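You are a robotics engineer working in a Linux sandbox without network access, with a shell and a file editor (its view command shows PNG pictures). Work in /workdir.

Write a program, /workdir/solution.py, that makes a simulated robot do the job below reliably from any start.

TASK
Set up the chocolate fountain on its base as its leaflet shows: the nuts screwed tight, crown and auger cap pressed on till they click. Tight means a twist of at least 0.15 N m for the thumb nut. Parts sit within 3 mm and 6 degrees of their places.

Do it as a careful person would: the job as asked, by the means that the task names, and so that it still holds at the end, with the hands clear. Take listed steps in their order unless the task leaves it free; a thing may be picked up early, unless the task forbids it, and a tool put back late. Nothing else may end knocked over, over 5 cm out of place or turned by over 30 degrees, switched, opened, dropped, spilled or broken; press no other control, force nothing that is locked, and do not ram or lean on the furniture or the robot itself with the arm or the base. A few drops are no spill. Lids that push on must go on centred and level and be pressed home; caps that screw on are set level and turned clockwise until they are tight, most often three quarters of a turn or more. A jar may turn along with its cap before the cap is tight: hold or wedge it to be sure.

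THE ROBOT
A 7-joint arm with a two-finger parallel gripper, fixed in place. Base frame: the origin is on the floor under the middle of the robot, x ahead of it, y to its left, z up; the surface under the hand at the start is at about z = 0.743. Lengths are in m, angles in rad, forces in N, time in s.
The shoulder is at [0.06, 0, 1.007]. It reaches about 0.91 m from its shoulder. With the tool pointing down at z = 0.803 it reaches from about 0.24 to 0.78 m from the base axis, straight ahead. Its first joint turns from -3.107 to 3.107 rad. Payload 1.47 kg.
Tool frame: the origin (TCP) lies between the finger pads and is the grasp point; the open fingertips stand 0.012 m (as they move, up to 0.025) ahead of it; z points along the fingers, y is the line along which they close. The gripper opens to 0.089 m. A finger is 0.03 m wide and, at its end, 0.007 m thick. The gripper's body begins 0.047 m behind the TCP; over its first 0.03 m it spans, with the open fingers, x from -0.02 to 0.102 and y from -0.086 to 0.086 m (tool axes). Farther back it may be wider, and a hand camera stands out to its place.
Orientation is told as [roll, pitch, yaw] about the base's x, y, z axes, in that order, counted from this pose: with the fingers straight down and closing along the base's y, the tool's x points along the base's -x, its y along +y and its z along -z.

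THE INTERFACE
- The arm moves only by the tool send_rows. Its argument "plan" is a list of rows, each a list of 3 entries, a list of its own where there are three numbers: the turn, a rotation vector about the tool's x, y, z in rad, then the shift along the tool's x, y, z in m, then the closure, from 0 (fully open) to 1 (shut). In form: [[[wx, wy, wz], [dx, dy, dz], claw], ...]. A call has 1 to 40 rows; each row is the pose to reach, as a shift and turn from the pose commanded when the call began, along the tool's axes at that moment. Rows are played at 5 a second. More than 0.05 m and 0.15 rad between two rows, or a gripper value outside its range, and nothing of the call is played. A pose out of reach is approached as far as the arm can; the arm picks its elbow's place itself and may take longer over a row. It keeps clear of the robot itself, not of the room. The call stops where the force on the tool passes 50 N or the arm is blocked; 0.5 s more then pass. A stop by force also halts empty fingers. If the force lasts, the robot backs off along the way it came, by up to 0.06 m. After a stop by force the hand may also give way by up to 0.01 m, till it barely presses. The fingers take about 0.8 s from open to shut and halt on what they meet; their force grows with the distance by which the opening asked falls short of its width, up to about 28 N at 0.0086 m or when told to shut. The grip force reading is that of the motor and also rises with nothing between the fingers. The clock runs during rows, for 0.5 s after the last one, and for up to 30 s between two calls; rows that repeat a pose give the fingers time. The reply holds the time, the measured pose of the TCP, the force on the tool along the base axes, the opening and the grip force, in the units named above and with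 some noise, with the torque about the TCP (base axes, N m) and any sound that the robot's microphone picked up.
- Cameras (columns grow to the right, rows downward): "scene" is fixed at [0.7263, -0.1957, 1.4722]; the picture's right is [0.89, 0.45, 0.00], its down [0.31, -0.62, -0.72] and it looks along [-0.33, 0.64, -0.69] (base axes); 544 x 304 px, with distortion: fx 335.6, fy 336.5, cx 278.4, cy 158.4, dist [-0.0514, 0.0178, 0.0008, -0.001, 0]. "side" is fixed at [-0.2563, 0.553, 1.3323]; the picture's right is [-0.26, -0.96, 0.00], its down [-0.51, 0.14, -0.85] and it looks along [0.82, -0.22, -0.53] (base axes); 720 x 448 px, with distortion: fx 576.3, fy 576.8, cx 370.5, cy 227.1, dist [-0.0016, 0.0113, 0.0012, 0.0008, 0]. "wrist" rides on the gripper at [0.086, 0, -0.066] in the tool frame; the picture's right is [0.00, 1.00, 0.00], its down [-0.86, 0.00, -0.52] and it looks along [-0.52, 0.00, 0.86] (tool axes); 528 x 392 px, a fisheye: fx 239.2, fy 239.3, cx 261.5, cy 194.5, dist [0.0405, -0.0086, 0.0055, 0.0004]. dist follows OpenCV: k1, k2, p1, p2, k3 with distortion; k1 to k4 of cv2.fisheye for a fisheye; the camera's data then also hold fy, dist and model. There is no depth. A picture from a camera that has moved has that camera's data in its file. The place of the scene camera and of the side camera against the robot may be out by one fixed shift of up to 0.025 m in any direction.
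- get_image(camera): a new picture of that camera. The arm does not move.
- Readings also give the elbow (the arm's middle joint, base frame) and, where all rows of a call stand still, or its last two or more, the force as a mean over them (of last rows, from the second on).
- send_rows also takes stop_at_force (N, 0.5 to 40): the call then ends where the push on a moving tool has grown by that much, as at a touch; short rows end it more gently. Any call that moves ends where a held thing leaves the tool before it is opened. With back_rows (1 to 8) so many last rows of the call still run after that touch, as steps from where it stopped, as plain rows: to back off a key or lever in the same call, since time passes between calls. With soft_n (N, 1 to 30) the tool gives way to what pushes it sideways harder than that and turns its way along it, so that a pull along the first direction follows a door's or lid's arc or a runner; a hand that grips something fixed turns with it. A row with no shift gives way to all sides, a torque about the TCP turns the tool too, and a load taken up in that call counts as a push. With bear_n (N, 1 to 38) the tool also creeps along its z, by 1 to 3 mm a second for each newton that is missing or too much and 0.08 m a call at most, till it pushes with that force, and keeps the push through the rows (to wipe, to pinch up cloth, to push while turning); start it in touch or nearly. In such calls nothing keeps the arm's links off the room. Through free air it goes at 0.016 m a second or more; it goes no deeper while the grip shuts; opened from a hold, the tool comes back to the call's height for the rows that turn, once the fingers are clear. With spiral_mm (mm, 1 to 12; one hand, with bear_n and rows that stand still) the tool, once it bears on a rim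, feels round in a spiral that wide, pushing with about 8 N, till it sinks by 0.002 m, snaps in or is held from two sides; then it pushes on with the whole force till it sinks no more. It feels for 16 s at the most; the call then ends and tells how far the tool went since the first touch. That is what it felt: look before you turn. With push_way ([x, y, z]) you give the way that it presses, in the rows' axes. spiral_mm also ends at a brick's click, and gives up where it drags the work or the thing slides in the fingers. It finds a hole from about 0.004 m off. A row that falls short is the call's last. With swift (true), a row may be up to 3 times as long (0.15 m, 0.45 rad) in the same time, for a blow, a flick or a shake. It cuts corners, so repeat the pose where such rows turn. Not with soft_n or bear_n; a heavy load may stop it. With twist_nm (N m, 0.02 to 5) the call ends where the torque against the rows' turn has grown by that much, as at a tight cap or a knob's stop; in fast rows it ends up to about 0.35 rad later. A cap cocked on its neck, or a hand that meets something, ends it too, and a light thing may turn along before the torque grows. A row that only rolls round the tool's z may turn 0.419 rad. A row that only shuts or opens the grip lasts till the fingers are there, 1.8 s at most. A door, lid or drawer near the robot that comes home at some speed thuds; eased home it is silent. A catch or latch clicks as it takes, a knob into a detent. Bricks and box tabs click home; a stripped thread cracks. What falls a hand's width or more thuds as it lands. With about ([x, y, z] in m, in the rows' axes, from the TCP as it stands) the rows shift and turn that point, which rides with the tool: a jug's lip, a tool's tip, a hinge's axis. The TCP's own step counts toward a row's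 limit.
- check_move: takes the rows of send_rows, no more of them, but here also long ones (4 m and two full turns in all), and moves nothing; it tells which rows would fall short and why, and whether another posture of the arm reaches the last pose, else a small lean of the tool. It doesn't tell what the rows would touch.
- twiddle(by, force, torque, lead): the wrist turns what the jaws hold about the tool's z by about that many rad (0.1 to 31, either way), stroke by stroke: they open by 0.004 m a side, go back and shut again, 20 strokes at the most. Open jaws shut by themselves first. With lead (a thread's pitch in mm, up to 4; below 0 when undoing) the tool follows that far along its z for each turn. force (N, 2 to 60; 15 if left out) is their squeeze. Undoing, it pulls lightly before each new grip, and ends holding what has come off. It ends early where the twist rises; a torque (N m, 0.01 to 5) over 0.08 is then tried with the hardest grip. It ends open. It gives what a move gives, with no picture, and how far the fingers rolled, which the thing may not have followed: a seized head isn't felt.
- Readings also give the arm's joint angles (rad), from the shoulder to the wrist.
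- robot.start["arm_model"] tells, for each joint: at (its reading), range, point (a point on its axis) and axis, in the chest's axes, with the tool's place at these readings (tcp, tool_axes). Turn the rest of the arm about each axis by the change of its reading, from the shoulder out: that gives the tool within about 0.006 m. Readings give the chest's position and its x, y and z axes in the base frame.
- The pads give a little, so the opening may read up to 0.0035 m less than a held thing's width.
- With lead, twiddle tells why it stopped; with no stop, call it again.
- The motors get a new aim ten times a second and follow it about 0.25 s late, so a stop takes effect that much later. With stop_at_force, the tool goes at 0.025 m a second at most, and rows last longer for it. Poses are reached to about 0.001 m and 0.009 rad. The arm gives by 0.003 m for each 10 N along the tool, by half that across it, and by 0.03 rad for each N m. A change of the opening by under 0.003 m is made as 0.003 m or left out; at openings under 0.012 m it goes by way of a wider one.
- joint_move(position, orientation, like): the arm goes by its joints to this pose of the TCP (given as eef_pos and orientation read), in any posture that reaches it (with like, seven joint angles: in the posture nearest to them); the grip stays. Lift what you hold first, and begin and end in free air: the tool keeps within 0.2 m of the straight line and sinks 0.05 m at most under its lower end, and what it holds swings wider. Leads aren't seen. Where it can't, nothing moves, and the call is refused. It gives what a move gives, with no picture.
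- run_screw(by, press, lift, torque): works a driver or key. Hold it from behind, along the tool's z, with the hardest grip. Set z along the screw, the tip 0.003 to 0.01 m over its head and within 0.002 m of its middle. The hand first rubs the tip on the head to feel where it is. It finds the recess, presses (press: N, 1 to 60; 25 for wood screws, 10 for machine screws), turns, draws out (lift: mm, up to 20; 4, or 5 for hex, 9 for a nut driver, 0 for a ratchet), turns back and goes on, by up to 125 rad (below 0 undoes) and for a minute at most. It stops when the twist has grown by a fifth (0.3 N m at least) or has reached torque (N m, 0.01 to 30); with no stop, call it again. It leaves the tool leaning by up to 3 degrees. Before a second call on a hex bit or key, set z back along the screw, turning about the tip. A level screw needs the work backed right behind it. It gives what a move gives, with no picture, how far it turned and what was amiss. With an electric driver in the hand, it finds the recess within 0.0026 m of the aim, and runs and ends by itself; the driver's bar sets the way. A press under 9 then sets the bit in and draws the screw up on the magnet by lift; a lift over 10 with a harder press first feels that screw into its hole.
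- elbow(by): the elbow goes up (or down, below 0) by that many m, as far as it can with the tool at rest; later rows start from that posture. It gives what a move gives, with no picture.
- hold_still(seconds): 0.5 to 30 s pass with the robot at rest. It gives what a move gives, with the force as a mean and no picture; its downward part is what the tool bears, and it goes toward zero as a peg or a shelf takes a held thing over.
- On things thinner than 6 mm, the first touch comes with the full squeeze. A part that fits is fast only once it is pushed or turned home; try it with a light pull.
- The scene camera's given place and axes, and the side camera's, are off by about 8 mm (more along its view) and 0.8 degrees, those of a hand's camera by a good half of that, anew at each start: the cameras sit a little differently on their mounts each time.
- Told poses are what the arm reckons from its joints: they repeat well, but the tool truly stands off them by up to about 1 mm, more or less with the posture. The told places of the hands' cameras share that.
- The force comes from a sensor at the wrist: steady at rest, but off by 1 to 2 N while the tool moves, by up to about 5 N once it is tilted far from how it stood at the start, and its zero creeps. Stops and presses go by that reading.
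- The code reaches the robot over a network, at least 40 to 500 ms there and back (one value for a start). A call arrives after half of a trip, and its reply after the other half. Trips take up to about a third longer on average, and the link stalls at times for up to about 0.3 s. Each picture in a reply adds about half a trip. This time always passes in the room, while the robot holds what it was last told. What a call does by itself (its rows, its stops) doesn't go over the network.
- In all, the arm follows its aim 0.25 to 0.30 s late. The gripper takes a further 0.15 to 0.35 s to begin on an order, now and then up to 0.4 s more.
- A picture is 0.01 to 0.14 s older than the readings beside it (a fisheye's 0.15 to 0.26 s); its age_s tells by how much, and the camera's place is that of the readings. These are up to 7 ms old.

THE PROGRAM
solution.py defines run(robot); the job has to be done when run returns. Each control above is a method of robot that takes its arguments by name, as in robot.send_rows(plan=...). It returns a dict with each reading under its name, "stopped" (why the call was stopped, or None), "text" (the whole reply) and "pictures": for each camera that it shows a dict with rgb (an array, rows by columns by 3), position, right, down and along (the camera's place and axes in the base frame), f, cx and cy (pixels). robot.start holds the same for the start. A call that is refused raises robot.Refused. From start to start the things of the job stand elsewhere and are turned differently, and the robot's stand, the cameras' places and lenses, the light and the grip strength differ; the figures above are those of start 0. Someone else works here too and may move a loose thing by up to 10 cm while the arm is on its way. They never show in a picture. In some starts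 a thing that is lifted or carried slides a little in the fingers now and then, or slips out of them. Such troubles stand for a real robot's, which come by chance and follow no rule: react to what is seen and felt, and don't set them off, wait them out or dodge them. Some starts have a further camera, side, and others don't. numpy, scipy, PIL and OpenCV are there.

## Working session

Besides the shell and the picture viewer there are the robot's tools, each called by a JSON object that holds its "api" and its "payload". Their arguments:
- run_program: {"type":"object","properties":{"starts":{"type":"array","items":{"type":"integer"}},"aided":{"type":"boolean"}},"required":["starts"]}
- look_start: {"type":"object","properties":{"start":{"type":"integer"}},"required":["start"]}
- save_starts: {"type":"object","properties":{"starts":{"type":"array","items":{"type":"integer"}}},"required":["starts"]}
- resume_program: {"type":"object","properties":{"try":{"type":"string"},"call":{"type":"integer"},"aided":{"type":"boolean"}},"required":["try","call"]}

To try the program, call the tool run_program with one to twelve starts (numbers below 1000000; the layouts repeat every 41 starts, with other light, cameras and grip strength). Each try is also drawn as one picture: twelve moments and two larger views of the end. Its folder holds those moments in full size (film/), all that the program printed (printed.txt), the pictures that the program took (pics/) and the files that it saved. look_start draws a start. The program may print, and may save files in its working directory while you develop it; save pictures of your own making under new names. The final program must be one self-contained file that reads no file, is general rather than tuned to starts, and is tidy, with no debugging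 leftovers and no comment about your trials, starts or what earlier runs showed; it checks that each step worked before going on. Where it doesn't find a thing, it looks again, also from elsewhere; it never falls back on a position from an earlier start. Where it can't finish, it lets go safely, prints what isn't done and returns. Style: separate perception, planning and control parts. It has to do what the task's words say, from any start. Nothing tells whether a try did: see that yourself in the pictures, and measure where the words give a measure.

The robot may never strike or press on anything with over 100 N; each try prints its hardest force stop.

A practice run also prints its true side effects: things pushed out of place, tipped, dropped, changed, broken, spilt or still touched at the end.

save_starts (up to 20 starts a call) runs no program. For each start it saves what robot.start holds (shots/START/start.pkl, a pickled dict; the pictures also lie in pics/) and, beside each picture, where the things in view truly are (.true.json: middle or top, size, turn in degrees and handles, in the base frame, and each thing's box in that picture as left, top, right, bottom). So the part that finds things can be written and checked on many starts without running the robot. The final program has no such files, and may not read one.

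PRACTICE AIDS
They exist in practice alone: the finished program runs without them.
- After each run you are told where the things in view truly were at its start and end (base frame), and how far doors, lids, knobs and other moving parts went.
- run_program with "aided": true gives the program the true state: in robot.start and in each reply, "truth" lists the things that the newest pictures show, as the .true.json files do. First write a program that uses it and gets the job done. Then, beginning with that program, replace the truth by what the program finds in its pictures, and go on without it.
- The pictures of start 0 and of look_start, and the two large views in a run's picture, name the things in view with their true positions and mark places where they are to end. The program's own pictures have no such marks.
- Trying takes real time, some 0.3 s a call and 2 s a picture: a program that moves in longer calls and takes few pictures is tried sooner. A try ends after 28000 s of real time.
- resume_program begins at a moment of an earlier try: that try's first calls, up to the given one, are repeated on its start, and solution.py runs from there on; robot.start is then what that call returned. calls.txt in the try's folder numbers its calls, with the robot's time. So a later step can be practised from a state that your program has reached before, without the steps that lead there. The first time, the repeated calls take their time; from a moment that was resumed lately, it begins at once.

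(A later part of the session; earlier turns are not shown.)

```bash
cd /workdir && cat dev/src/31_fit.py dev/src/32_search.py
```

```text
class Thing:
    """A part in the room."""

    def __init__(self, shape, pose):
        self.shape, self.pose = shape, pose
        self.share = 0.0  # how much of its outline was found when it was last looked for

    @property
    def middle(self):
        return self.pose @ self.shape.middle

    @property
    def toppled(self):
        return self.pose.tilt > 30 * DEG

    def distance(self, points):
        local = self.pose.inverse() @ points
        distance = self.shape.distance(local)
        return np.maximum(distance, -local[..., 2]) if self.toppled else distance

    def hides(self, eye, points):
        inverse = self.pose.inverse()
        return self.shape.hides(inverse @ eye, inverse @ points)

    def edges(self, eye, telling=False):
        points, tangents = self.shape.edges(self.pose.inverse() @ eye, telling)
        return self.pose @ points, tangents @ self.pose.R.T


def carry(things, pose):
    """Moves things as one, so that the first gets to a pose."""
    change = pose @ things[0].pose.inverse()
    for thing in things:
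        thing.pose = change @ thing.pose


class View(Picture):
    """A picture of the hand's camera, with the hand's pose and opening."""

    GAMMA = 1.5
    STEP = 0.25  # pixels between the samples across an edge

    def __init__(self, data, tool, width, mount):
        super().__init__(data)
        self.tool, self.width = tool, width
        self.camera = tool @ mount
        self.light = (self.rgb.astype(np.float32) / 255) ** self.GAMMA

    def framed(self, pixels, border=5):
        size = np.array(self.rgb.shape[1::-1])
        return ((pixels > border) & (pixels < size - border)).all(-1) & (norm(pixels - self.centre) < 255)

    def behind_hand(self, points, margin=1 * MM):
        inverse = self.tool.inverse()
        eye = inverse @ self.camera.p
        rays = (inverse @ points - eye)[:, None, None] + 1e-12
        boxes = hand_boxes(self.width)[:-3] + margin * np.array([[-1], [1]])
        crossings = (boxes - eye) / rays
        entry, leave = crossings.min(2).max(2), crossings.max(2).min(2)
        return ((entry < leave) & (entry < 1) & (leave > 0)).any(1)

    def sees(self, points, things):
        seen = self.framed(self.pixels(points)) & ~self.behind_hand(points)
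        eye = self.camera.p
        for thing in things:
            size = np.hypot(thing.shape.radius, (thing.shape.top - thing.shape.bottom) / 2)
            near = np.flatnonzero(seen & (norm(np.cross(unit(points - eye), thing.middle - eye)) < size))
            if len(near):
                seen[near] = ~thing.hides(eye, points[near])
        return seen

    def shows(self, thing, others):
        """Whether enough of a part is in sight to judge it by."""
        points = thing.edges(self.camera.p)[0]
        return self.sees(points[~thing.hides(self.camera.p, points)], others).mean() > 0.3

    def edge_strength(self, pixels, normals, reach, brightening=False):
        """Along each normal: how strong an edge lies at each offset, from 0 to 1."""
        offsets = np.arange(-reach, reach + self.STEP / 2, self.STEP)
        across = pixels[:, None] + offsets[:, None] * normals[:, None]
        along = 1.2 * np.c_[-normals[:, 1], normals[:, 0]][:, None]
        left, middle, right = (sample(self.light, across + side * along, cv2.INTER_CUBIC) for side in (-1, 0, 1))
        mean, blur = (left + middle + right) / 3, 0.6 / self.STEP
        slopes = gaussian_filter1d(mean, blur, axis=1, order=1) / self.STEP
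        slope = slopes.sum(2) / np.sqrt(3) if brightening else norm(slopes)
        skew = norm(gaussian_filter1d(right - left, blur, axis=1)) / 2.4
        grey_levels = (slope - 0.7 * skew) * 100 / np.cbrt(np.abs(mean).mean(2) + 0.003)
        peaks = np.zeros(slope.shape, bool)
        peaks[:, 2:-2] = (slope[:, 2:-2] > slope[:, 1:-3]) & (slope[:, 2:-2] >= slope[:, 3:-1])
        return np.where(peaks, np.tanh(np.clip(grey_levels - 1, 0, None) / 6), 0)


class Trace:
    """Edges of a model in a view. `locate(x, points)` gives their pixels for the unknowns x."""

    def __init__(self, view, locate, points, tangents, brighter=None, weight=1.0):
        self.view, self.locate, self.points, self.tangents = view, locate, points, tangents
        self.brighter = brighter  # where given, the way in which the picture gets brighter
        self.weight = weight

    def linearised(self, x, spread):
        """The pixels, their normals, and how far they move along those for each unknown."""
        pixels = self.locate(x, self.points)
        tangents = unit(self.locate(x, self.points + 1e-4 * self.tangents) - pixels)
        normals = np.c_[tangents[:, 1], -tangents[:, 0]]
        if self.brighter is not None:
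            way = self.locate(x, self.points + 1e-4 * self.brighter) - pixels
            normals *= np.sign((way * normals).sum(1))[:, None]
        moves = [((self.locate(x + 0.01 * step, self.points) - pixels) * normals).sum(1) / 0.01
                 for step in np.diag(spread)]
        return pixels, normals, np.transpose(moves)


def align(traces_at, spread, rounds=3, tries=3000, start=None):
    """The unknowns that put a model's edges on the pictures' edges, and the share that then fit.

    The unknowns are expected within `spread` of zero. Many guesses are scored against edges
    looked up along the model's normals; the best are drawn to the nearest edges.
    """
    spread = np.array(spread, float) + 1e-9
    x = np.zeros(len(spread)) if start is None else np.array(start, float)
    random = np.random.default_rng(0)
    share = 0.0
    for scale in 0.35 ** np.arange(rounds):
        traces = [trace for trace in traces_at(x) if len(trace.points)]
        if sum(len(trace.points) for trace in traces) < 12:
            return x, 0.0
        linear = [trace.linearised(x, spread) for trace in traces]
        moves = np.concatenate([part[2] for part in linear]).astype(np.float32)
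        reach = int(np.clip(2.2 * scale * np.percentile(norm(moves), 90) + 3, 4, 30))
        strength = np.concatenate([trace.view.edge_strength(pixels, normals, reach, trace.brighter is not None)
                                   for trace, (pixels, normals, _) in zip(traces, linear)])
        weights = np.concatenate([np.full(len(trace.points), trace.weight) for trace in traces])
        guesses = scale * random.standard_normal((int(tries * scale) + 1, len(x))).astype(np.float32)
        guesses[0] = 0
        step, share = _best_step(strength * weights[:, None], moves, guesses, x / spread)
        x = x + step * spread
        share /= weights.sum()
    return x, share


def _best_step(strength, moves, guesses, offset):
    count, length = strength.shape
    places = View.STEP * (np.arange(length) - length // 2)
    evidence = 0.3  # neighbouring points of an edge do not count as independent

    def look_up(table, steps, points=np.arange(count)):
        columns = np.rint(steps @ moves[points].T / View.STEP).astype(int) + length // 2
        return table[points, np.clip(columns, 0, length - 1)]

    def merit(gain, steps, points=np.arange(count)):
        fitting = look_up(np.minimum(gain, strength.max()), steps, points).mean(1) * count
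        return evidence * fitting - 0.5 * ((steps + offset) ** 2).sum(1), fitting

    steps = guesses
    for blur, kept in ((1.4, 24), (0.9, 8), (0.6, 3)):
        kernel = np.exp(-0.5 * ((places[:, None] - places) / blur) ** 2)
        gain = strength @ kernel
        target = (strength * places) @ kernel / (gain + 1e-9)
        some = np.arange(0, count, 1 + count // 500)
        steps = steps[np.argsort(-merit(gain, steps, some)[0])[:kept]]
        for _ in range(8):
            pull = evidence / blur ** 2 * look_up(np.minimum(gain, strength.max()), steps)
            normal = (pull[:, None] * moves.T) @ moves + np.eye(len(offset))
            steps = np.linalg.solve(normal, ((pull * look_up(target, steps)) @ moves - offset)[..., None])[..., 0]
    merits, fitting = merit(gain, steps)
    return steps[merits.argmax()], fitting[merits.argmax()]


def fit(things, views, others, spread, frame=None, telling=False, **options):
    """Moves things as one onto their edges in the views; gives the share of edges that fit.

    `spread` is how far they may shift along and turn about the axes of `frame`.
    """
    frame = frame or Pose(things[0].pose.p)
    carried = [frame.inverse() @ thing.pose for thing in things]

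    def place(x):
        for thing, pose in zip(things, carried):
            thing.pose = nudged(frame, x) @ pose

    def traces_at(x):
        place(x)
        inverse = nudged(frame, x).inverse()
        for view in views:
            points, tangents = joined([thing.edges(view.camera.p, telling) for thing in things
                                       if thing.shape.period or not telling])
            seen = view.sees(points, things + others)
            yield Trace(view, lambda x, points, view=view: view.pixels(nudged(frame, x) @ points),
                        inverse @ points[seen], tangents[seen] @ inverse.R.T)

    x, share = align(traces_at, spread, **options)
    place(x)
    return share


def finger_edges(width):
    """Edges of the dark fingers against the room: points, directions, and the way outward."""
    pad, tip = width / 2 / MM + 0.05, tip_reach(width) / MM
    edges = []
    for side in (-1, 1):
        lines = [((16.23, pad + 6.79, tip - 4), (16.23, pad + 6.79, tip - 12), (1, 1, 0)),
                 ((15, pad + 3.2, tip - 1.7), (15, pad + 5.5, tip - 1.7), (1, 0, 1))]
        if width > 0.03:
            lines += [((-10, pad, tip - 1.62), (10, pad, tip - 1.62), (0, -1, 1)),
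                      ((-14.66, pad, tip - 6), (-14.66, pad, tip - 34), (-1, -1, 0))]
        for a, b, outward in lines:
            points, tangents = stroke(MM * np.array([a, b]) * [1, side, 1], 0.9 * MM)
            edges.append((points, tangents, np.tile(np.multiply(outward, [1, side, 1]), (len(points), 1))))
    return joined(edges)


def calibrate(views, mount, spread, things=(), others=()):
    """The camera's true place on the hand: from the fingers, and from things seen from many sides."""
    poses = [thing.pose for thing in things]
    palm = stroke(MM * np.array([(20.83, -16, -46.06), (20.83, 16, -46.06)]))

    def traces_at(x):
        for view in views:
            def on_hand(x, points, view=view):
                return view.pixels(points, nudged(mount, x))

            view.camera = view.tool @ nudged(mount, x)
            yield Trace(view, on_hand, *finger_edges(view.width), weight=2 / len(views))
            yield Trace(view, on_hand, *palm, weight=2 / len(views))
        for k, (thing, pose) in enumerate(zip(things, poses)):
            thing.pose = pose.shifted(x[6 + 3 * k:9 + 3 * k])
            for view in views:
                def in_room(x, points, view=view, k=k):
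                    return view.pixels(points + x[6 + 3 * k:9 + 3 * k], view.tool @ nudged(mount, x))

                points, tangents = thing.edges(view.camera.p)
                seen = view.sees(points, list(things) + list(others))
                yield Trace(view, in_room, points[seen] - x[6 + 3 * k:9 + 3 * k], tangents[seen])

    x, share = align(traces_at, list(spread) + [1.5 * MM, 1.5 * MM, 0.7 * MM] * len(things),
                     tries=300 if things else 20000)
    for view in views:
        view.camera = view.tool @ nudged(mount, x)
    for k, (thing, pose) in enumerate(zip(things, poses)):
        thing.pose = pose.shifted(x[6 + 3 * k:9 + 3 * k])
    return nudged(mount, x), share


def has_colour(colour, relative):
    """Which colours, told as multiples of the mat's, are a part's red, dark or white."""
    red, green, blue = np.moveaxis(relative, -1, 0)
    if colour == "red":
        return (red > 2.3 * green) & (green > 0.15) & (green < 1.2) & (red > 0.9)
    grey = (red > 1.12 * green) & (red < 1.7 * green) & (blue > 0.72 * green)
    return grey & ((green < 0.9) if colour == "dark" else (green > 1.2))


def colour_of_mat(mat, views):
    spots = mat @ np.array([(x, y, 0) for x in np.linspace(-0.25, 0.25, 30) for y in np.linspace(-0.16, 0.16, 20)])
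    colours = np.concatenate([sample(view.rgb, view.pixels(spots[view.sees(spots, [])])) for view in views])
    return np.median(colours[is_blue(colours)], 0)


class TopView:
    """Views laid onto level planes. What truly lies in a plane is at one place in all of them."""

    CELL = 1.25 * MM

    def __init__(self, views, frame, size, mat_colour, hiding=()):
        x, y = np.meshgrid(*(np.arange(-length / 2, length / 2, self.CELL) for length in size))
        self.ground = frame @ np.stack([x, y, 0 * x], -1)
        self.views, self.frame, self.size, self.mat_colour = views, frame, size, mat_colour
        self.hiding, self.layers = hiding, {}

    def _layer(self, height):
        if height not in self.layers:
            plane = self.ground + height * UP
            self.layers[height] = []
            for view in self.views:
                coarse = plane[::6, ::6]
                seen = view.sees(coarse.reshape(-1, 3), self.hiding).reshape(coarse.shape[:2])
                sight = view.camera.p - coarse
                weight = seen * np.clip(sight[..., 2], 0, None) ** 2 / np.maximum(norm(sight), 0.2) ** 4
                weight = cv2.resize(weight.astype(np.float32), plane.shape[1::-1])
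                self.layers[height].append((sample(view.rgb, view.pixels(plane)), weight))
        return self.layers[height]

    def _blend(self, height, measure):
        layer = self._layer(height)
        return sum(measure(image) * weight for image, weight in layer) / (sum(weight for _, weight in layer) + 1)

    @staticmethod
    def _edge_ways(image):
        """Edge directions as complex numbers of twice the angle, so that opposite ways agree."""
        image = image.astype(np.float32)
        gradient = cv2.Sobel(image, -1, 1, 0) + 1j * cv2.Sobel(image, -1, 0, 1)
        doubled = (gradient ** 2).mean(2)
        return doubled / (np.abs(doubled) + 40 ** 2)

    def _ring_score(self, radius, height):
        reach = int(radius / self.CELL) + 4
        offsets = np.arange(-reach, reach + 1) + 1j * np.arange(-reach, reach + 1)[:, None]
        band = np.exp(-(np.abs(offsets) - radius / self.CELL) ** 2)
        kernel = band * np.exp(2j * np.angle(offsets)) / band.sum()
        ways = self._blend(height, self._edge_ways)
        return sum(cv2.filter2D(part(ways).astype(np.float32), -1, part(kernel), borderType=cv2.BORDER_CONSTANT)
                   for part in (np.real, np.imag))

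    def _spot_score(self, colour, radius, height):
        def measure(image):
            relative = image / self.mat_colour
            darkness = np.clip(1.5 - 1.3 * relative[..., 1], 0, 1) if colour == "dark" else 1
            return has_colour(colour, relative) * darkness

        share = self._blend(height, measure).astype(np.float32)
        inner, outer = (cv2.GaussianBlur(share, (0, 0), scale * radius / self.CELL) for scale in (0.7, 2.5))
        return inner - outer

    def candidates(self, shape, taken, count):
        """The likeliest places of a part, away from the things already found."""
        heights = shape.marks[:, 1] - shape.bottom
        score = np.mean([self._spot_score(shape.colour, radius, height) if shape.colour
                         else self._ring_score(radius, height)
                         for radius, height in zip(shape.marks[:, 0], heights)], 0)
        for thing in taken:
            score[norm(level(self.ground - thing.pose.p)) < footprint(thing.shape) + 0.5 * footprint(shape)] = -1
        for _ in range(count):
            place = self.ground.reshape(-1, 3)[score.argmax()]
            if score.max() < 0.08:
                return
            yield place - shape.bottom * UP
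            score[norm(self.ground - place) < 12 * MM] = -1

    def lying_augers(self, height, taken, count):
        """The likeliest middles and headings of the auger on its side, where its blade is a row of stripes."""
        shade = self._blend(height, lambda image: np.log(image[..., 0] + 20.0))
        ripple = np.tanh((shade - cv2.GaussianBlur(shade, (0, 0), 0.4 * Flight.PITCH / self.CELL)) / 0.1)
        for thing in taken:
            ripple[norm(level(self.ground - thing.pose.p)) < 1.15 * footprint(thing.shape)] = 0
        offsets = self.CELL * (np.arange(-56, 57) + 1j * np.arange(-56, 57)[:, None])
        headings, scores = np.arange(0, 180, 5) * DEG, []
        for local in offsets * np.exp(-1j * headings)[:, None, None]:
            bar = (np.abs(local.real) < (Flight.TOP - Flight.BOTTOM) / 2) & (np.abs(local.imag) < 0.6 * Flight.RADIUS)
            phase = 2 * np.pi * local.real / Flight.PITCH
            scores.append(np.hypot(*(cv2.filter2D(ripple, -1, bar * wave(phase), borderType=cv2.BORDER_CONSTANT)
                                     for wave in (np.cos, np.sin))))
        score, best = np.max(scores, 0).ravel(), np.argmax(scores, 0).ravel()
        places = self.ground.reshape(-1, 3) + height * UP
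        for _ in range(count):
            k = score.argmax()
            yield places[k], self.frame.yaw + headings[best[k]]
            score[norm(places - places[k]) < 0.04] = -1

    def margin(self, point):
        """How far a point is inside the outline of the area."""
        return (self.size / 2 - np.abs(self.frame.inverse() @ point)[:2]).min()


def footprint(shape):
    """The radius within which no other part can stand."""
    return {BASE: 0.066, TOWER: 0.026}.get(shape, 0.9 * shape.radius)


def colour_share(thing, views, others, mat_colour):
    """How much of a part's marked face shows its colour. A dark one must be darker than what is round it."""
    points = thing.pose @ np.concatenate([circle(*mark)[0] for mark in thing.shape.marks])
    hits = [[False]]
    for view in views:
        colours = sample(view.rgb, view.pixels(points[view.sees(points, others)]))
        hits.append(has_colour(thing.shape.colour, colours / mat_colour))
        if thing.shape.colour == "dark":
            halo = sample(view.rgb, view.pixels(Pose(thing.middle, view.camera.R) @ circle(0.02, 0)[0]))
            hits[-1] &= colours[:, 1] < 0.8 * np.percentile(halo[:, 1], 60)
    return np.concatenate(hits).mean()


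def fit_among(thing, poses, views, others, spread):
    """Fits a thing from each of several first guesses, and keeps the best."""
    results = []
    for pose in poses:
        thing.pose = pose
        share = fit([thing], views, others, spread, Pose(thing.middle), rounds=1, tries=300) if len(poses) > 1 else 1
        results.append((share, thing.pose))
    thing.pose = max(results, key=lambda result: result[0])[1]
    return fit([thing], views, others, spread, Pose(thing.middle))


def fit_rest(thing, views, others, share, floor):
    """Tries the other ways in which a small part may lie on a floor of that height.

    A tilted one has to fit clearly better.
    """
    def merit(share, pose):
        return share - 0.07 * min(pose.tilt / (20 * DEG), 1), share, pose

    shape, results = thing.shape, [merit(share, thing.pose)]
    for tilt in shape.rests:
        turns = [rotation(tilt * way) for way in direction(np.arange(0, 360, 30 if 0 < tilt < np.pi else 360) * DEG)]
        other, middle = Thing(shape, thing.pose), level(thing.middle) + (floor + shape.depth(tilt)) * UP
        share = fit_among(other, [Pose(middle - R @ shape.middle, R) for R in turns], views, others,
                          [2 * MM, 2 * MM, 2 * MM, 8 * DEG, 8 * DEG, 8 * DEG])
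        results.append(merit(share, other.pose))
    _, share, thing.pose = max(results, key=lambda result: result[0])
    return share


def nearest_views(views, point, others=(), count=4):
    seeing = [view for view in views if view.sees(point[None], others)[0]]
    return sorted(seeing, key=lambda view: norm(view.camera.p - point))[:count]


def fit_turn(things, views, others, reach=np.pi, handicap=0.0):
    """Finds how parts that are not round are turned about the first one's axis.

    They are looked for within `reach` either way. Any turn away has to beat the handicap.
    """
    start, shape = things[0].pose, things[0].shape
    step = 18 * DEG if shape is AUGER else 5 * DEG
    count = round(min(reach, shape.period / 2) / step)
    results = []
    for k in range(-count, count + 1):
        carry(things, start @ upright([0, 0, 0], k * step))
        share = fit(things, views, others, [0.3 * MM, 0.3 * MM, 0, 0, 0, step / 3], things[0].pose,
                    telling=True, rounds=1, tries=100)
        results.append((share - handicap * bool(k), things[0].pose))
    carry(things, max(results, key=lambda result: result[0])[1])


def settle(thing, views, others):
    """Fits a part that stands on the table, starting from its rough place."""
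    shape = thing.shape
    lean = 8 * DEG if shape in (SEAL, NUT) else 3 * DEG if shape is CAP else 0 if shape in (BASE, AUGER) else 1 * DEG
    lift = 0.5 * MM if shape in (BASE, AUGER) else 1.2 * MM
    share = fit_among(thing, [thing.pose], views, others, [2.5 * MM, 2.5 * MM, lift, lean, lean, 0])
    if shape.period and share > 0.2:
        fit_turn([thing], views, others)
        share = fit_among(thing, [thing.pose], views, others, [1 * MM, 1 * MM, lift, lean, lean, 2 * MM / shape.radius])
    return share


def fit_lying_auger(thing, views, others):
    """Its blade fits however far it is screwed along itself, so that is tried out, for its ends."""
    turns = np.arange(-360, 361, 30) * DEG
    poses = [thing.pose @ upright(turn / (2 * np.pi) * Flight.PITCH * UP, turn) for turn in turns]
    return fit_among(thing, poses, views, others, [0.5 * MM] * 3 + [0.5 * DEG] * 3)


def find_lying_auger(views, on_mat, in_bowl, things):
    """A list with the auger, if it is seen on its side in one of two top views. It may lie aslant."""
    guesses = [*on_mat.lying_augers(Flight.RADIUS, things, 3), *in_bowl.lying_augers(Flight.RADIUS + 6 * MM, [], 2)]
    found = []
    for (middle, heading), side in itertools.product(guesses, (-1, 1)):
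        near, across = nearest_views(views, middle, things), direction(heading + np.pi / 2)
        axes = [rotation(side * tilt * across) for tilt in DEG * np.array([82, 90, 98])]
        poses = [pose for R in axes for pose in spun(Pose(middle - R @ AUGER.middle, R), DEG * np.array([0, 90, 180, 270]))]
        thing = Thing(AUGER, poses[0])
        if fit_among(thing, poses, near, things, [3 * MM, 3 * MM, 2.5 * MM, 2.5 * DEG, 2.5 * DEG, 4 * DEG]) > 0.2:
            thing.share = fit_lying_auger(thing, near, things)
            found.append(thing)
    return [thing for thing in sorted(found, key=lambda thing: -thing.share)[:1] if thing.share > 0.3]


def detect(wanted, views, top_view, known, floor=()):
    """Finds the wanted shapes (a list, with repeats) among the known things. Best fits go first.

    `floor` are further things, on which the parts may stand. Beside the mat a fit has to be better.
    """
    found = []
    for group in ([BASE], [TOWER], [SCREEN], TIERS + [CROWN], [AUGER], SMALL):
        options, others = [], known + found + list(floor)
        for shape in (shape for shape in group if shape in wanted):
            for place in top_view.candidates(shape, known + found, 3 + len(group) // 2 + wanted.count(shape)):
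                thing = Thing(shape, Pose(place))
                near = nearest_views(views, place + shape.top * UP, others)
                share = settle(thing, near, others)
                if shape in SMALL and colour_share(thing, near, others, top_view.mat_colour) > 0.3:
                    share = fit_rest(thing, near, others, share, place[2] - 1 * MM)
                if shape.colour:
                    share *= min(1, colour_share(thing, near, others, top_view.mat_colour) / 0.6)
                options.append((share, thing))
        for share, thing in sorted(options, key=lambda option: -option[0]):
            free = all(norm(level(thing.middle - other.middle)) > 0.8 * (footprint(thing.shape) + footprint(other.shape))
                       for other in found)
            least = 0.45 if top_view.margin(thing.middle) < 0.08 else {BASE: 0.24, CAP: 0.35, SEAL: 0.35, NUT: 0.35}.get(thing.shape, 0.3)
            if share > least and free and sum(other.shape is thing.shape for other in found) < wanted.count(thing.shape):
                thing.share = share
                found.append(thing)
    return found
```

```bash
cd /workdir && cat dev/src/33_scene.py dev/src/34_tracking.py dev/src/50_arm.py; cat tmp/la.py | head -30; cat dev/lib.py | head -80
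```

```text
class Scene:
    """What is known of the table: the mat, the loose parts, and the fountain as far as it is built."""

    def __init__(self):
        self.mat = None  # its y axis points away from the robot
        self.mat_colour = None
        self.loose = []
        self.built = []
        self.unknown = 0.0  # how far up to beware of parts that have not been found
        self.stale = False  # whether a loose part is known to have been moved

    @property
    def things(self):
        return self.built + self.loose

    @property
    def base(self):
        return self.built[0]

    def find(self, shape):
        return [thing for thing in self.loose if thing.shape is shape]

    def missing(self, wanted):
        """Those of the wanted shapes (a list, with repeats) that are not among the loose parts."""
        return [shape for k, shape in enumerate(wanted) if wanted[:k].count(shape) >= len(self.find(shape))]

    def beware_of(self, shapes):
        self.unknown = max((shape.top + 0.02 for shape in shapes), default=0.0)

    def top_view(self, views, border=0.12):
        return TopView(views, self.mat, MAT_SIZE + 2 * border, self.mat_colour)

    def bowl_view(self, views):
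        return TopView(views, Pose(self.base.pose.p), np.array([0.15, 0.15]), self.mat_colour, self.built)

    def others(self, *things):
        return [thing for thing in self.things if thing not in things]

    def distance(self, points, ignore=()):
        """How far points are from the table and the parts, up to about 6 cm."""
        local = self.mat.inverse() @ points
        on_mat = (np.abs(local[..., :2]) < MAT_SIZE / 2 - 0.03).all(-1)
        distance = np.minimum(local[..., 2] + np.where(on_mat, 3 * MM, MAT_THICKNESS + 3 * MM), 0.06)
        for thing in self.others(*ignore):
            offsets = points - thing.pose.p
            reach = thing.shape.radius + 0.05 + thing.shape.top * np.sin(thing.pose.tilt)
            near = (np.abs(offsets[..., 0]) < reach) & (np.abs(offsets[..., 1]) < reach)
            distance[near] = np.minimum(distance[near], thing.distance(points[near]))
        return distance

    def surroundings(self, points):
        """How far points are from where unknown things may stand: on the mat, beside it and behind it."""
        x, y, z = np.moveaxis(self.mat.inverse() @ points, -1, 0)
        beside = np.clip(1.5 * (np.abs(x) - MAT_SIZE[0] / 2 - 0.03), 0, 0.11)
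        behind = np.clip(1.8 * (y - MAT_SIZE[1] / 2 - 0.04), 0, 0.28)
        height = np.maximum(np.maximum(beside, behind), self.unknown)
        return np.where(height > 0, 0.55 * (z - height), 0.06)


def refit(thing, views, others, mat_colour):
    """Fits a loose part to close views; tells whether the last of them still shows it there."""
    shape, before = thing.shape, thing.pose
    lean = 4 * DEG if shape in (SEAL, NUT) else 0.3 * DEG if shape is AUGER and not thing.toppled else 1.5 * DEG
    spread = [1.5 * MM, 1.5 * MM, 0.7 * MM, lean, lean, lean * thing.toppled]
    share = fit_among(thing, [before], views, others, spread)
    if shape in SMALL and (share < max(0.8 * thing.share, 0.6) or thing.pose.tilt > 8 * DEG):
        fit_rest(thing, views, others, share, (before @ shape.middle)[2] - shape.depth(before.tilt))
    if shape is AUGER and thing.toppled:
        fit_lying_auger(thing, views, others)
    elif shape.period:
        fit_turn([thing], views, others, handicap=0.02)
        fit_among(thing, [thing.pose], views, others, spread[:5] + [1 * MM / shape.radius])
    share = fit([Thing(shape, thing.pose)], views[-1:], others, [0.3 * MM] * 3 + [0] * 3, rounds=1, tries=30)
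    if shape in SMALL:
        share *= min(1, 0.6 + colour_share(thing, views[-1:], others, mat_colour))
    there = share >= max(0.3 if shape in SMALL else 0.22, 0.5 * thing.share)
    thing.pose, thing.share = (thing.pose, share) if there else (before, 0.0)
    return there


def is_gone(thing, view, others):
    """Whether a view shows the place of a part, but not the part."""
    spread = [1.5 * MM, 1.5 * MM, 0.7 * MM, 0, 0, 0]
    return view.shows(thing, others) and fit([Thing(thing.shape, thing.pose)], [view], others, spread, tries=200) < 0.2


def fit_held(thing, view):
    """Fits a part between the pads, where it may have slid, swung or spun; gives the share that fits."""
    closing, pinch = view.tool.R[:, 1], view.tool @ [0, 0, tip_reach(view.width) - 6 * MM]
    rock = (1.5 if thing.shape is SCREEN else 0.3) * DEG  # a thin wall can stand askew between the pads

    def fit_from(pose, slide, swing, spin=0.0):
        thing.pose = pose
        sideways = unit(np.cross(closing, pose.axis))
        frame = Pose(pinch, np.c_[sideways, np.cross(pose.axis, sideways), pose.axis])
        return fit([thing], [view], [], [slide, 0.2 * MM, slide, rock, swing, spin], frame), thing.pose

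    start, handicap = thing.pose, 0.14 if thing.shape in SMALL else 0.06
    results = [(0.0, fit_from(start, 0.5 * MM, 0.8 * DEG)), (handicap, fit_from(start, 4 * MM, 7 * DEG))]
    if max(share for _, (share, _) in results) < 0.85 * thing.share:
        results += [(2 * handicap, fit_from(start.turned(swing * DEG * closing, pinch), 4 * MM, 5 * DEG))
                    for swing in (-36, -24, -12, 12, 24, 36)]
    thing.share, thing.pose = max(results, key=lambda result: result[1][0] - result[0])[1]
    if thing.shape is TOWER:
        fit_turn([thing], [view], [], 40 * DEG, handicap=0.05)
        thing.share = fit_from(thing.pose, 0.5 * MM, 0.5 * DEG, 1 * DEG)[0]
    return thing.share


def fit_fountain(built, views, others, shift=1 * MM, turn=0.0):
    """Fits the base with all that is on it; with `turn`, it is looked for that far either way.

    Once the studs are covered, its turn neither shows nor matters.
    """
    studs_show = all(thing.shape is not SCREEN for thing in built)
    if shift > 1 * MM:
        base = Thing(BASE, built[0].pose)
        fit([base], views, others + built[1:], [shift, shift, 0.3 * MM, 0, 0, 0])
        carry(built, base.pose)
    if turn and studs_show:
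        fit_turn(built, views, others, turn)
    return fit(built, views, others, [1 * MM, 1 * MM, 0.3 * MM, 0, 0, (2.5 if turn else 1.5) * DEG * studs_show])


def fit_seated(thing, seat, views, others, mat_colour):
    """Fits a part that was put on its seat, or that has clearly stayed too high over it."""
    lean = min(2 * DEG, 1.5 * MM / thing.shape.radius, 3 * MM / thing.shape.top)
    results = []
    for rise in np.arange(0, 13, 3) * MM:
        share = fit_among(thing, [seat.shifted(rise * UP)], views, others, [0.5 * MM, 0.5 * MM, 1 * MM, lean, lean, 0])
        results.append((share - 0.04 * bool(rise), share, thing.pose))
    _, thing.share, thing.pose = max(results, key=lambda result: result[0])
    if thing.shape.colour:
        thing.share *= min(1, colour_share(thing, views, others, mat_colour) / 0.4)
    return thing.share


# ======================================================================================
# Control
# ======================================================================================


class Arm:
    """Moves the arm. Its `aim` is where the tool would stand if nothing pushed against it."""

    GIVE = 0.3 * MM  # how far to give way for each newton of sideways push

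    def __init__(self, robot):
        self.robot = robot
        self.kinematics = Kinematics(robot.start)
        self.clicks = 0
        self.dropped = False
        self._read(robot.start)
        self.aim = self.pose
        self.claw = 0.0

    def _read(self, reply):
        axes = Rotation.from_euler("xyz", reply["orientation"]).as_matrix() @ np.diag([-1.0, 1.0, -1.0])
        self.pose = Pose(reply["eef_pos"], axes)
        self.force = np.array(reply["wrist_force"])
        self.torque = np.array(reply["torque"])
        self.width = reply["gripper_width"]
        self.joints = np.array(reply["joint angles"])
        self.stopped = reply["stopped"]
        self.dropped |= "held thing" in (self.stopped or "")
        self.clicks += any(sound in reply["text"] for sound in ("snap", "click"))

    def _ask(self, control, **arguments):
        try:
            return control(**arguments)
        except self.robot.Refused as refusal:
            raise Trouble(f"the robot refused ({refusal})") from None

    @staticmethod
    def claw_for(width):
        return float(np.clip(1 - width / FULL_OPENING, 0, 1))

    def play(self, poses, claws=None, **options):
        """Goes through the poses; tells whether it got to their end."""
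        claws = claws or [self.claw] * len(poses)
        for first in range(0, len(poses), 40):
            part = list(zip(poses, claws))[first:first + 40]
            steps = [(self.aim.inverse() @ pose, claw) for pose, claw in part]
            plan = [[rotation_vector(step.R).tolist(), step.p.tolist(), claw] for step, claw in steps]
            self._read(self._ask(self.robot.send_rows, plan=plan, **options))
            self.aim, self.claw = part[-1]
            if self.stopped:
                self.aim = self.pose
                return False
        return True

    def move(self, goal, step=0.04, turn=0.12, rest=1, **options):
        return self.play(line(self.aim, goal, step, turn) + [goal] * rest, **options)

    def reach(self, goal, poses=None):
        """Goes to a pose in free air, and makes up for what the tool then stands off it.

        The joints move in tiny steps, so a small miss is mostly chance and is only partly believed.
        """
        for _ in range(4):
            if not self.play((poses or line(self.aim, goal, 0.02, 0.08)) + [goal] * 2):
                return False
            distance, angle = self.pose.gap(goal)
            close = distance < 1 * MM and angle < 0.45 * DEG
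            self.aim, poses = self.aim.toward(self.pose, 0.25 if close else 0.6 if distance < 2 * MM else 1), None
            if close or distance > 0.012:
                break
        return distance < 3 * MM

    def swing(self, goal, joints):
        """Goes by the joints, through free air; tells whether that could be done."""
        angles = Rotation.from_matrix(goal.R @ np.diag([-1.0, 1.0, -1.0])).as_euler("xyz")
        try:
            self._read(self.robot.joint_move(position=goal.p.tolist(), orientation=angles.tolist(),
                                             like=joints.tolist()))
        except self.robot.Refused:
            return False
        self.aim = self.pose
        return not self.stopped

    def raise_elbow(self):
        """Brings the elbow back up if it has drifted to one side."""
        if abs(np.sin(self.joints[1]) * np.sin(self.joints[2])) > 0.25:
            with contextlib.suppress(self.robot.Refused):
                self._read(self.robot.elbow(by=0.2))

    def advance(self, shift, force=4.0, step=3 * MM):
        """Goes straight on, but stops at a touch; tells whether it touched."""
        start, way = self.aim, unit(shift)
        if self.move(start.shifted(shift), step, rest=2, stop_at_force=force):
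            return False
        self.aim = start.shifted((self.pose.p - start.p) @ way * way)
        return True

    def press(self, limit, done):
        """Touches what is under the fingertips and pushes it down, ever harder, until done().

        Tells whether it got that far before the push reached its limit.
        """
        unloaded = self.force
        if not self.advance(-0.02 * UP, step=2 * MM):
            return False
        aims, finished = [self.aim], done()
        while not finished and self.force[2] - unloaded[2] < limit and len(aims) < 40:
            aims.append(self.aim.shifted(self.GIVE * level(self.force - unloaded) - 1.5 * MM * UP))
            stopped = not self.play([aims[-1]] * 2)
            finished = done()
            if stopped:
                aims = [self.aim]
                break
        self.play(aims[::-2] + line(aims[0], aims[0].shifted(8 * MM * UP), 4 * MM))
        return finished

    def give_way(self, unloaded):
        """Takes a lasting sideways push as a sign that the aim is off, so that the next move eases it."""
        self.aim = self.aim.shifted(-0.3 * self.GIVE * level(self.force - unloaded))

    def turn_to_stop(self, point, angle, twist):
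        """Turns slowly about the vertical through a point; tells whether something stopped it."""
        poses = [self.aim.turned(part * UP, point) for part in np.linspace(0, angle, int(abs(angle) / (2.3 * DEG)) + 2)]
        return not self.play(poses[1:] + poses[-1:], twist_nm=twist)

    def twist_about(self, point):
        """The torque on the tool about the vertical through a point."""
        return (self.torque + np.cross(self.pose.p - point, self.force))[2]

    def open(self, width):
        """Asks for an opening; 0 is the hardest grip."""
        return self.play([self.aim], [self.claw_for(width)])

    def rest(self, seconds=0.5):
        self._read(self._ask(self.robot.hold_still, seconds=seconds))

    def picture(self, camera="wrist"):
        return self._ask(self.robot.get_image, camera=camera)["pictures"][camera]


exec(open('/workdir/dev/lib.py').read())
import re
def survey_views(run):
    L=open(f'runs/{run}/log.txt').read(); L=L[L.index('CHAOS'):]; L=L[L.index('> survey'):L.index('< survey')]
    return [lv(run,int(k)) for k in re.findall(r' view (\d+)',L)]
if __name__=='__main__':
    ims=[]
    for run in ('032_start76','032_start79','032_start53'):
        V=survey_views(run)[:6]; v=V[0]; tv=TopView(V,v.mat,MAT_SIZE+0.24,v.d['mat_colour'])
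        w=tv._blend(0.013,lambda im:has_colour('white',im/tv.mat_colour))
        rgb=np.stack([tv._blend(0.013,lambda im:im[...,c].astype(float)) for c in (2,1,0)],-1)
        ims.append(np.vstack([cv2.resize(x.astype(np.uint8)[::-1],None,fx=.62,fy=.62,interpolation=cv2.INTER_AREA) for x in (rgb,np.dstack([w*255]*3))]))
    sheet(ims,3)
import pickle,glob,time,json,sys,os
_src=''.join(open(f).read() for f in sorted(glob.glob('/workdir/dev/src/*.py')))
open('/workdir/tmp/all.py','w').write(_src)
exec(compile(_src,'/workdir/tmp/all.py','exec'))
np.set_printoptions(suppress=True,linewidth=220,precision=2)
SHAPES={'fountain base':BASE,'shaft seal':SEAL,'fountain auger':AUGER,'fountain tower':TOWER,'crumb screen':SCREEN,'thumb nut':NUT,'fountain crown':CROWN,'auger cap':CAP,**{t.name:t for t in TIERS}}
def true_thing(t):
    s=SHAPES.get(t['name'])
    if s is None: return None
    c=np.array(t['centre']); y=t['yaw']*DEG; z=t['foot_top_z'][0] if t['tilt']<2 else c[2]-s.top/2
    if s is BASE: z+=0.072
    if s in(BASE,TOWER): y+=np.pi/2
    if s is TOWER: c=c-0.0113*direction(y)
    th=Thing(s,upright([c[0],c[1],z],y)); th.tilt=t['tilt']; return th
def start_truth(n):
    T={}
    for f in glob.glob(f'/workdir/shots/{n}/pics/*.true.json'):
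        for t in json.load(open(f))['things']: T[(t['name'],tuple(t['centre']))]=t
    return [x for x in map(true_thing,T.values()) if x]
def load(run,mount=CAMERA_MOUNT):
    V=[]
    for e in pickle.load(open(f'/workdir/runs/{run}/log.pkl','rb')):
        if 'wrist' in e[1]['pictures']:
            v=View(e[1]['pictures']['wrist'],Pose(e[2],e[3]),e[4] if len(e)>4 else FULL_OPENING,mount); v.tag=e[0]; v.rep=e[1]; V.append(v)
    return V
def mount_of(x): return nudged(CAMERA_MOUNT,np.array(x)*1e-3)
def mount_x(m): d=CAMERA_MOUNT.inverse()@m; return np.r_[d.p,rotation_vector(d.R)]*1e3
def overlay(v,things,others=(),scale=4,half=None,size=None,plain=False,text=''):
    P=np.concatenate([t.edges(v.camera.p)[0] for t in things]); seen=v.sees(P,list(things)+list(others)); uv=v.pixels(P)
    lo,hi=uv.min(0),uv.max(0); c=(lo+hi)/2; half=half or (hi-lo).max()/2+6
    if size: scale=size/(2*half)
    n=int(round(2*half*scale)); M=np.array([[scale,0,-(c[0]-half)*scale],[0,scale,-(c[1]-half)*scale]])
    im=cv2.warpAffine(v.rgb[...,::-1],M,(n,n),flags=cv2.INTER_CUBIC)
    if not plain:
        for u in uv[seen]: cv2.circle(im,tuple(int(a) for a in (M@[*u,1])*16),13,(0,255,0),-1,cv2.LINE_AA,4)
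    cv2.putText(im,text,(3,14),0,.45,(0,255,255)); return im
def sheet(ims,cols,name='a'):
    ims=list(ims); ims+=[ims[0]*0]*(-len(ims)%cols)
    cv2.imwrite(f'/workdir/tmp/{name}.png',np.vstack([np.hstack(ims[i:i+cols]) for i in range(0,len(ims),cols)]))
ALL={s.name:s for s in [BASE,SEAL,AUGER,TOWER,NUT,SCREEN,CROWN,CAP]+TIERS}
def lv(run,k):
    d=pickle.load(open(glob.glob(f'/workdir/runs/{run}*/v{k:03d}.pkl')[0] if '_' not in run else f'/workdir/runs/{run}/v{k:03d}.pkl','rb'))
    data=dict(rgb=d['rgb'],f=d['focus'][0],fy=d['focus'][1],cx=d['centre'][0],cy=d['centre'][1],model='fisheye',dist=d['bend'],position=[0,0,0],right=[1,0,0],down=[0,1,0],along=[0,0,1])
    v=View(data,Pose(*d['tool']),d['width'],Pose(*d['mount'])); v.d=d; v.k=k; v.things=[]
    for name,p,R,role in d['things']: t=Thing(ALL[name],Pose(p,R)); t.role=role; v.things.append(t)
    v.built=[t for t in v.things if t.role=='built']; v.held=([t for t in v.things if t.role=='held'] or [None])[0]; v.loose=[t for t in v.things if t.role=='loose']
    v.truth=d['truth'] or []; v.mat=Pose(*d['mat']); return v
def nviews(run): return len(glob.glob(f'/workdir/runs/{run}/v*.pkl'))
def full(v,things=None,scale=1.0,plain=False):
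    things=v.things if things is None else things
    im=cv2.resize(v.rgb[...,::-1],None,fx=scale,fy=scale,interpolation=cv2.INTER_CUBIC)
    if things and not plain:
        P=np.concatenate([t.edges(v.camera.p)[0] for t in things]); uv=v.pixels(P[v.sees(P,v.things)])
        for u in uv: cv2.circle(im,tuple(int(a) for a in ((u+.5)*scale-.5)*16),10,(0,255,0),-1,cv2.LINE_AA,4)
    cv2.putText(im,f"v{v.k} c{v.d['call']}",(3,14),0,.45,(0,255,255)); return im
def planner_of(v,n):
    s=pickle.load(open(f'/workdir/shots/{n%41}/start.pkl','rb')); K=Kinematics(s); sc=Scene(); sc.mat=v.mat; sc.unknown=0; sc.built=v.built; sc.loose=v.loose; sc.mat_colour=v.d['mat_colour']; return K,sc,Planner(K,sc)
```

```bash
cd /workdir && cat dev/src/60_worker.py
```

```text
SURVEY_ROUNDS = [
    ([(-0.2, -0.09), (0, -0.09), (0.2, -0.09), (0.2, 0.1), (0, 0.1), (-0.2, 0.1)], 8 * DEG),
    ([(-0.3, 0), (-0.1, -0.15), (-0.1, 0.12), (0.1, 0.12), (0.1, -0.15), (0.3, 0)], 22 * DEG),
]
SEARCH = np.r_[np.zeros((1, 3)), 1.1 * MM * direction(DEG * np.array([0, 120, 240, 60, 180, 300])),
               2 * MM * direction(DEG * np.array([30, 150, 270, 90, 210, 330]))]


class Worker:
    """The robot's skills: to travel, look, pick up, put down and press, always checking by eye."""

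    def __init__(self, robot):
        self.arm = Arm(robot)
        self.scene = Scene()
        self.planner = Planner(self.arm.kinematics, self.scene)
        self.mount = CAMERA_MOUNT
        self.calibrated = False
        self.held = None
        self.in_hand = None  # the held part's pose in the tool frame
        self.grasps = []  # those tried since the last part was fitted
        self.vain_surveys = 0  # those that left a part unfound; each next one looks from elsewhere
        self.sightings = 0  # how many views the fountain's turn rests on

    # -- moving

    def held_pose(self):
        return self.arm.pose @ self.in_hand

    def travel(self, goal, width=None):
        """Goes to a pose by a free way. Empty fingers take the given opening on the way."""
        arm = self.arm
        if not self.held and abs(arm.joints[2]) > 1.5:
            self.untangle()
        if width is not None:
            arm.claw = arm.claw_for(width)
        for _ in range(3):
            arm.raise_elbow()
            if self.held:
                self.held.pose = self.held_pose()
            poses = self.planner.route(arm.aim, arm.joints, goal, max(arm.width, width or 0), self.held)
            if arm.reach(goal, poses):
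                return arm.raise_elbow()
            self.check_load()
            self.untangle()
        raise Trouble(f"the arm does not get there: {arm.stopped}")

    def check_load(self):
        if self.held and (self.arm.dropped or self.arm.width < EMPTY):
            self.arm.dropped = False
            raise Trouble(f"the {self.held.shape.name} left the fingers")

    def untangle(self, turn=0.0):
        """Rises into free air and takes a plain posture there, turned aside if so asked."""
        arm = self.arm
        self.rise(max(0.02, TABLE_Z + 0.38 - arm.pose.p[2]))
        goal, joints = self.planner.resting_pose(arm.pose, turn)
        for elbow in (0, 0.7, -0.7):
            if arm.swing(goal, joints + [0, 0, elbow, 0, 0, 0, 0]):
                return

    def rise(self, height):
        self.arm.move(self.arm.aim.shifted(height * UP), 0.015)

    # -- looking

    def look(self):
        self.arm.rest()
        if self.held:
            self.held.pose = self.held_pose()
        view = View(self.arm.picture(), self.arm.pose, self.arm.width, self.mount)
        self.watch_tall_parts(view)
        return view

    def watch_tall_parts(self, view):
        """Notices if a tall loose part has been moved. Until the next survey it may stand anywhere."""
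        scene = self.scene
        for thing in scene.loose:
            tall = thing.shape.top > 0.1 and norm(level(thing.pose.p - scene.base.pose.p)) > 0.02
            if tall and not scene.stale and is_gone(thing, view, self.in_the_way(thing)):
                scene.beware_of([AUGER, TOWER])
                scene.stale = True

    def look_at(self, point, distance, slant, heading=None, ignore=()):
        self.travel(self.planner.viewpoint(point, distance, slant, heading, ignore), None if self.held else FULL_OPENING)
        return self.look()

    def look_round(self, point, distance, slant, turns, ignore=()):
        """Views of a point from several sides, as far as the hand gets there."""
        for turn in turns:
            try:
                yield self.look_at(point, distance, slant, self.arm.kinematics.outward(point) + turn, ignore)
            except Trouble:
                self.check_load()

    def in_the_way(self, *things):
        """All that may hide the given things."""
        return self.scene.others(*things) + ([self.held] if self.held and self.held not in things else [])

    def find_mat(self):
        """Finds the mat in the first pictures, else in further ones with the arm elsewhere."""
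        pictures = list(self.arm.robot.start["pictures"].values())
        for turn in (0.0, 0.6, -1.2):
            if turn:
                self.untangle(turn)
                pictures += [self.arm.picture(camera) for camera in ("scene", "wrist")]
            mat = find_mat([Picture(data) for data in pictures])
            if mat:
                away = mat.R[:, 1] @ (mat.p - self.arm.kinematics.shoulder) > 0
                return mat if away else mat @ upright([0, 0, 0], np.pi)
        raise Trouble("the mat with the parts is not in sight")

    def survey(self, wanted):
        """Finds the base and the wanted loose parts anew, with further views while some are missing."""
        scene, views = self.scene, []
        scene.mat, scene.loose, scene.stale = scene.mat or self.find_mat(), [], False
        scene.beware_of(wanted)
        aside = 0.04 * direction(2.4 * self.vain_surveys) * bool(self.vain_surveys)
        for spots, slant in SURVEY_ROUNDS:
            for spot in spots:
                with contextlib.suppress(Trouble):
                    views.append(self.look_at(scene.mat @ [*spot, 0] + aside, 0.32, slant))
            if len(views) < 2:
                continue
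            if not self.calibrated:
                self.mount = calibrate(views, CAMERA_MOUNT, [4 * MM, 4 * MM, 10 * MM] + [0.012] * 3)[0]
                scene.mat_colour = colour_of_mat(scene.mat, views)
            if not self.find_fountain(views):
                continue
            if not self.calibrated:
                self.mount = calibrate(views, self.mount, [1 * MM] * 3 + [0.007] * 3, [scene.base])[0]
                self.calibrated = True
            scene.loose = detect(wanted, views, scene.top_view(views), scene.built)
            if AUGER in scene.missing(wanted):
                scene.loose += find_lying_auger(views, scene.top_view(views, 0.06), scene.bowl_view(views), scene.things)
            fallen = [shape for shape in scene.missing(wanted) if shape in SMALL]
            scene.loose += detect(fallen, views, scene.bowl_view(views), scene.built[1:], [scene.base])
            if not scene.missing(wanted):
                break
        self.vain_surveys += bool(scene.missing(wanted))
        if not scene.built:
            raise Trouble("the base is not to be found")
        scene.beware_of(scene.missing(wanted))

    def find_fountain(self, views):
        """Looks for the base, with all that is on it, where it was and anywhere else."""
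        scene, self.sightings = self.scene, 3
        found = detect([BASE], views, scene.top_view(views), [])
        if not scene.built:
            scene.built = found
            return bool(found)
        before, results = scene.base.pose, []
        for place in [before.p] + [base.pose.p for base in found]:
            carry(scene.built, before.shifted(level(place - before.p)))
            share = fit_fountain(scene.built, nearest_views(views, place), self.in_the_way(*scene.built), 6 * MM, 55 * DEG)
            results.append((share, scene.base.pose))
        share, pose = max(results, key=lambda result: result[0])
        carry(scene.built, pose if share > 0.25 else before)
        return share > 0.25

    def refind_fountain(self):
        views = []
        for view in self.look_round(self.scene.base.pose.p, 0.33, 22 * DEG, DEG * np.array([-45, 45, 0, 90, -90]),
                                    self.scene.built):
            views.append(view)
            if len(views) > 1 and self.find_fountain(views):
                return
        raise Trouble("the base is not to be found")

    def check_fountain(self, views, ignore=()):
        """Fits the fountain to fresh views, so that it is known as the hand now stands.

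        One view shows its turn only roughly, so that is taken as a mean.
        """
        scene = self.scene
        before = scene.base.pose
        others = [thing for thing in self.in_the_way(*scene.built) if thing not in ignore]
        if fit_fountain(scene.built, views, others) < 0.2:
            carry(scene.built, before)
            return False
        self.sightings = min(self.sightings + 1, 6)
        turn = wrap(scene.base.pose.yaw - before.yaw) / self.sightings
        carry(scene.built, upright(scene.base.pose.p, before.yaw + turn))
        fit(scene.built, views, others, [1 * MM, 1 * MM, 0.3 * MM, 0, 0, 0], rounds=2, tries=200)
        return True

    def check_held(self):
        """Takes a picture and fits the held part in it."""
        view = self.look()
        self.check_load()
        if fit_held(self.held, view) < 0.2 or not GRIPS[self.held.shape].holds(self.arm.width):
            raise Trouble(f"the {self.held.shape.name} is not seen square between the fingers")
        self.in_hand = view.tool.inverse() @ self.held.pose
        return view

    # -- handling

    def come_down(self, tool, width):
        """Goes down to a pose among the tall loose parts by touch, since they may have been moved."""
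        tops = [thing.pose.p[2] + thing.shape.top for thing in self.scene.loose if norm(thing.pose.p - tool.p) < 0.35]
        drop = max(tops, default=0) + 0.025 - tool.p[2]
        if drop > 0.02 and np.isfinite(self.arm.kinematics.inverse([tool.shifted(drop * UP)])[1][0]):
            self.travel(tool.shifted(drop * UP), width)
            if self.arm.advance(-drop * UP, 5, 5 * MM):
                raise Trouble("the hand met something on its way down")

    def approach(self, thing, seat):
        """Looks twice on the way down to a loose part; gives the tool's pose on it."""
        scene, grip = self.scene, GRIPS[thing.shape]
        tool, views = self.planner.grasp(thing, seat, unlike=self.grasps), []
        self.grasps.append(tool)
        self.come_down(tool.shifted((grip.lift + 0.03) * UP), grip.opening)
        for height in (grip.lift + 0.03, 0.025):
            self.travel(tool.shifted(height * UP), grip.opening)
            view = self.look()
            if scene.stale:
                raise Trouble("a tall part is no longer where it was")
            if view.shows(thing, scene.others(thing)):
                views.append(view)
                if not refit(thing, views, scene.others(thing), scene.mat_colour):
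                    raise Trouble(f"the {thing.shape.name} is no longer where it was")
                tool = self.planner.grasp(thing, seat, near=tool)
        self.travel(tool.shifted(0.025 * UP))
        return tool

    def close_on(self, grip):
        """Shuts the fingers and tells whether they hold. On a soft part they take time to settle."""
        arm, unloaded = self.arm, self.arm.force
        arm.dropped = False
        if not arm.open(grip.squeeze) and not arm.dropped:
            return False
        if grip.squeeze:
            arm.rest(3.0)
        return norm(arm.force - unloaded) < 12 and grip.holds(arm.width)

    def pick(self, thing, seat):
        """Grips a loose part and lifts it a little."""
        arm, scene, grip = self.arm, self.scene, GRIPS[thing.shape]
        tool = self.approach(thing, seat)
        if arm.advance(tool.p - arm.pose.p, step=5 * MM) and arm.pose.p[2] > tool.p[2] + 2 * MM:
            raise Trouble(f"the fingers met something on their way to the {thing.shape.name}")
        if not self.close_on(grip):
            arm.open(grip.opening)
            raise Trouble(f"the fingers did not close well on the {thing.shape.name}")
        scene.loose.remove(thing)
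        self.held, self.in_hand = thing, grip.centred(arm.pose.inverse() @ thing.pose)
        arm.dropped = False
        if not arm.move(arm.aim.shifted(grip.lift * UP), 0.008):
            raise Trouble(f"the {thing.shape.name} did not come up: {arm.stopped}")
        self.check_held()

    def hover(self, pose):
        """Brings the held part to a pose close by."""
        if not self.arm.reach(pose @ self.in_hand.inverse()):
            raise Trouble(f"the {self.held.shape.name} cannot be held over its place")

    def aim_at(self, seat, height):
        """Sets the held part that high over its seat, as both are seen in one picture."""
        for _ in range(3):
            self.hover(seat.pose.shifted(height * UP))
            before, view = self.in_hand, self.check_held()
            if np.greater(before.gap(self.in_hand), (10 * MM, 10 * DEG)).any():
                raise Trouble(f"the {self.held.shape.name} has slid in the fingers")
            if not self.check_fountain([view]):
                raise Trouble("the fountain is not seen where it was")
            distance, angle = self.held.pose.gap(seat.pose.shifted(height * UP))
            if distance < 1.5 * MM and angle < 2 * DEG:
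                break
        self.hover(seat.pose.shifted(height * UP))

    def bring(self, seat):
        """Carries the held part over its seat and aims it at each stop on the way down."""
        self.travel(seat.pose.shifted(seat.heights[0] * UP) @ self.in_hand.inverse())
        for height in seat.heights:
            self.lower_to(seat, height)
            self.aim_at(seat, height)

    def height_over(self, seat):
        return self.held_pose().p[2] - seat.pose.p[2]

    def lower_to(self, seat, height, slack=2 * MM, turns=(0.0,)):
        """Lowers the held part. Where it catches too high, it tries other turns and places."""
        if self.height_over(seat) < height + 1 * MM:
            return
        for offset, turn in itertools.product(SEARCH, turns):
            if offset.any() or turn:
                self.rise(3 * MM)
                self.hover((seat.pose @ upright(offset, turn)).shifted(self.height_over(seat) * UP))
            self.arm.advance((height - self.height_over(seat)) * UP)
            self.check_load()
            if self.height_over(seat) < height + slack:
                return seat.turn(turn)
        raise Trouble(f"the {self.held.shape.name} does not go down")

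    def release(self, rise=0.03):
        """Lets go of the held part and draws the hand up."""
        thing = self.held
        thing.pose, self.held = self.held_pose(), None
        self.scene.loose.append(thing)
        self.arm.open(GRIPS[thing.shape].release)
        if rise:
            self.rise(rise)
        return thing

    def lift_clear(self):
        """Draws the held part up off the fountain."""
        pose, base = self.held_pose(), self.scene.base.pose
        on_axis = norm(level(pose.p - base.p)) < 0.02 and len(self.scene.built) > 1
        self.rise(max(base.p[2] + (PIN_TOP + 8 if on_axis else 35) * MM - pose.p[2], 0.01))

    def put_down(self):
        """Stands the held part on a free spot of the mat."""
        tool = self.planner.parking(self.held, self.in_hand)
        self.travel(tool.shifted(0.02 * UP))
        self.arm.advance(-0.035 * UP, step=2 * MM)
        self.release(GRIPS[self.held.shape].lift)

    def press(self, point, limit, done, in_funnel=False):
        """Presses on a point from above with the fingertips."""
        self.travel(self.planner.fingertips_over(point, in_funnel), PRESS_OPENING)
        return self.arm.press(limit, done)

    def fingertip_height(self):
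        tool = self.arm.pose
        return (tool @ [0, 0, tip_reach(self.arm.width)])[2] - 14 * MM * abs(tool.R[2, 0])

    def sits(self, thing, seat):
        """Looks whether a part sits on its seat, from where the hand is and then from elsewhere."""
        views, top = [], seat.pose @ (thing.shape.top * UP)
        further = self.look_round(top, 0.2, 55 * DEG, (-50 * DEG, 50 * DEG), [thing] if thing.shape is NUT else self.scene.things)
        for view in itertools.chain([self.look()], further):
            views.append(view)
            self.check_fountain([view], [thing])
            share = fit_seated(thing, seat.pose, views, self.in_the_way(thing), self.scene.mat_colour)
            if share > 0.25 and seat.holds(thing):
                return True
        return False
```

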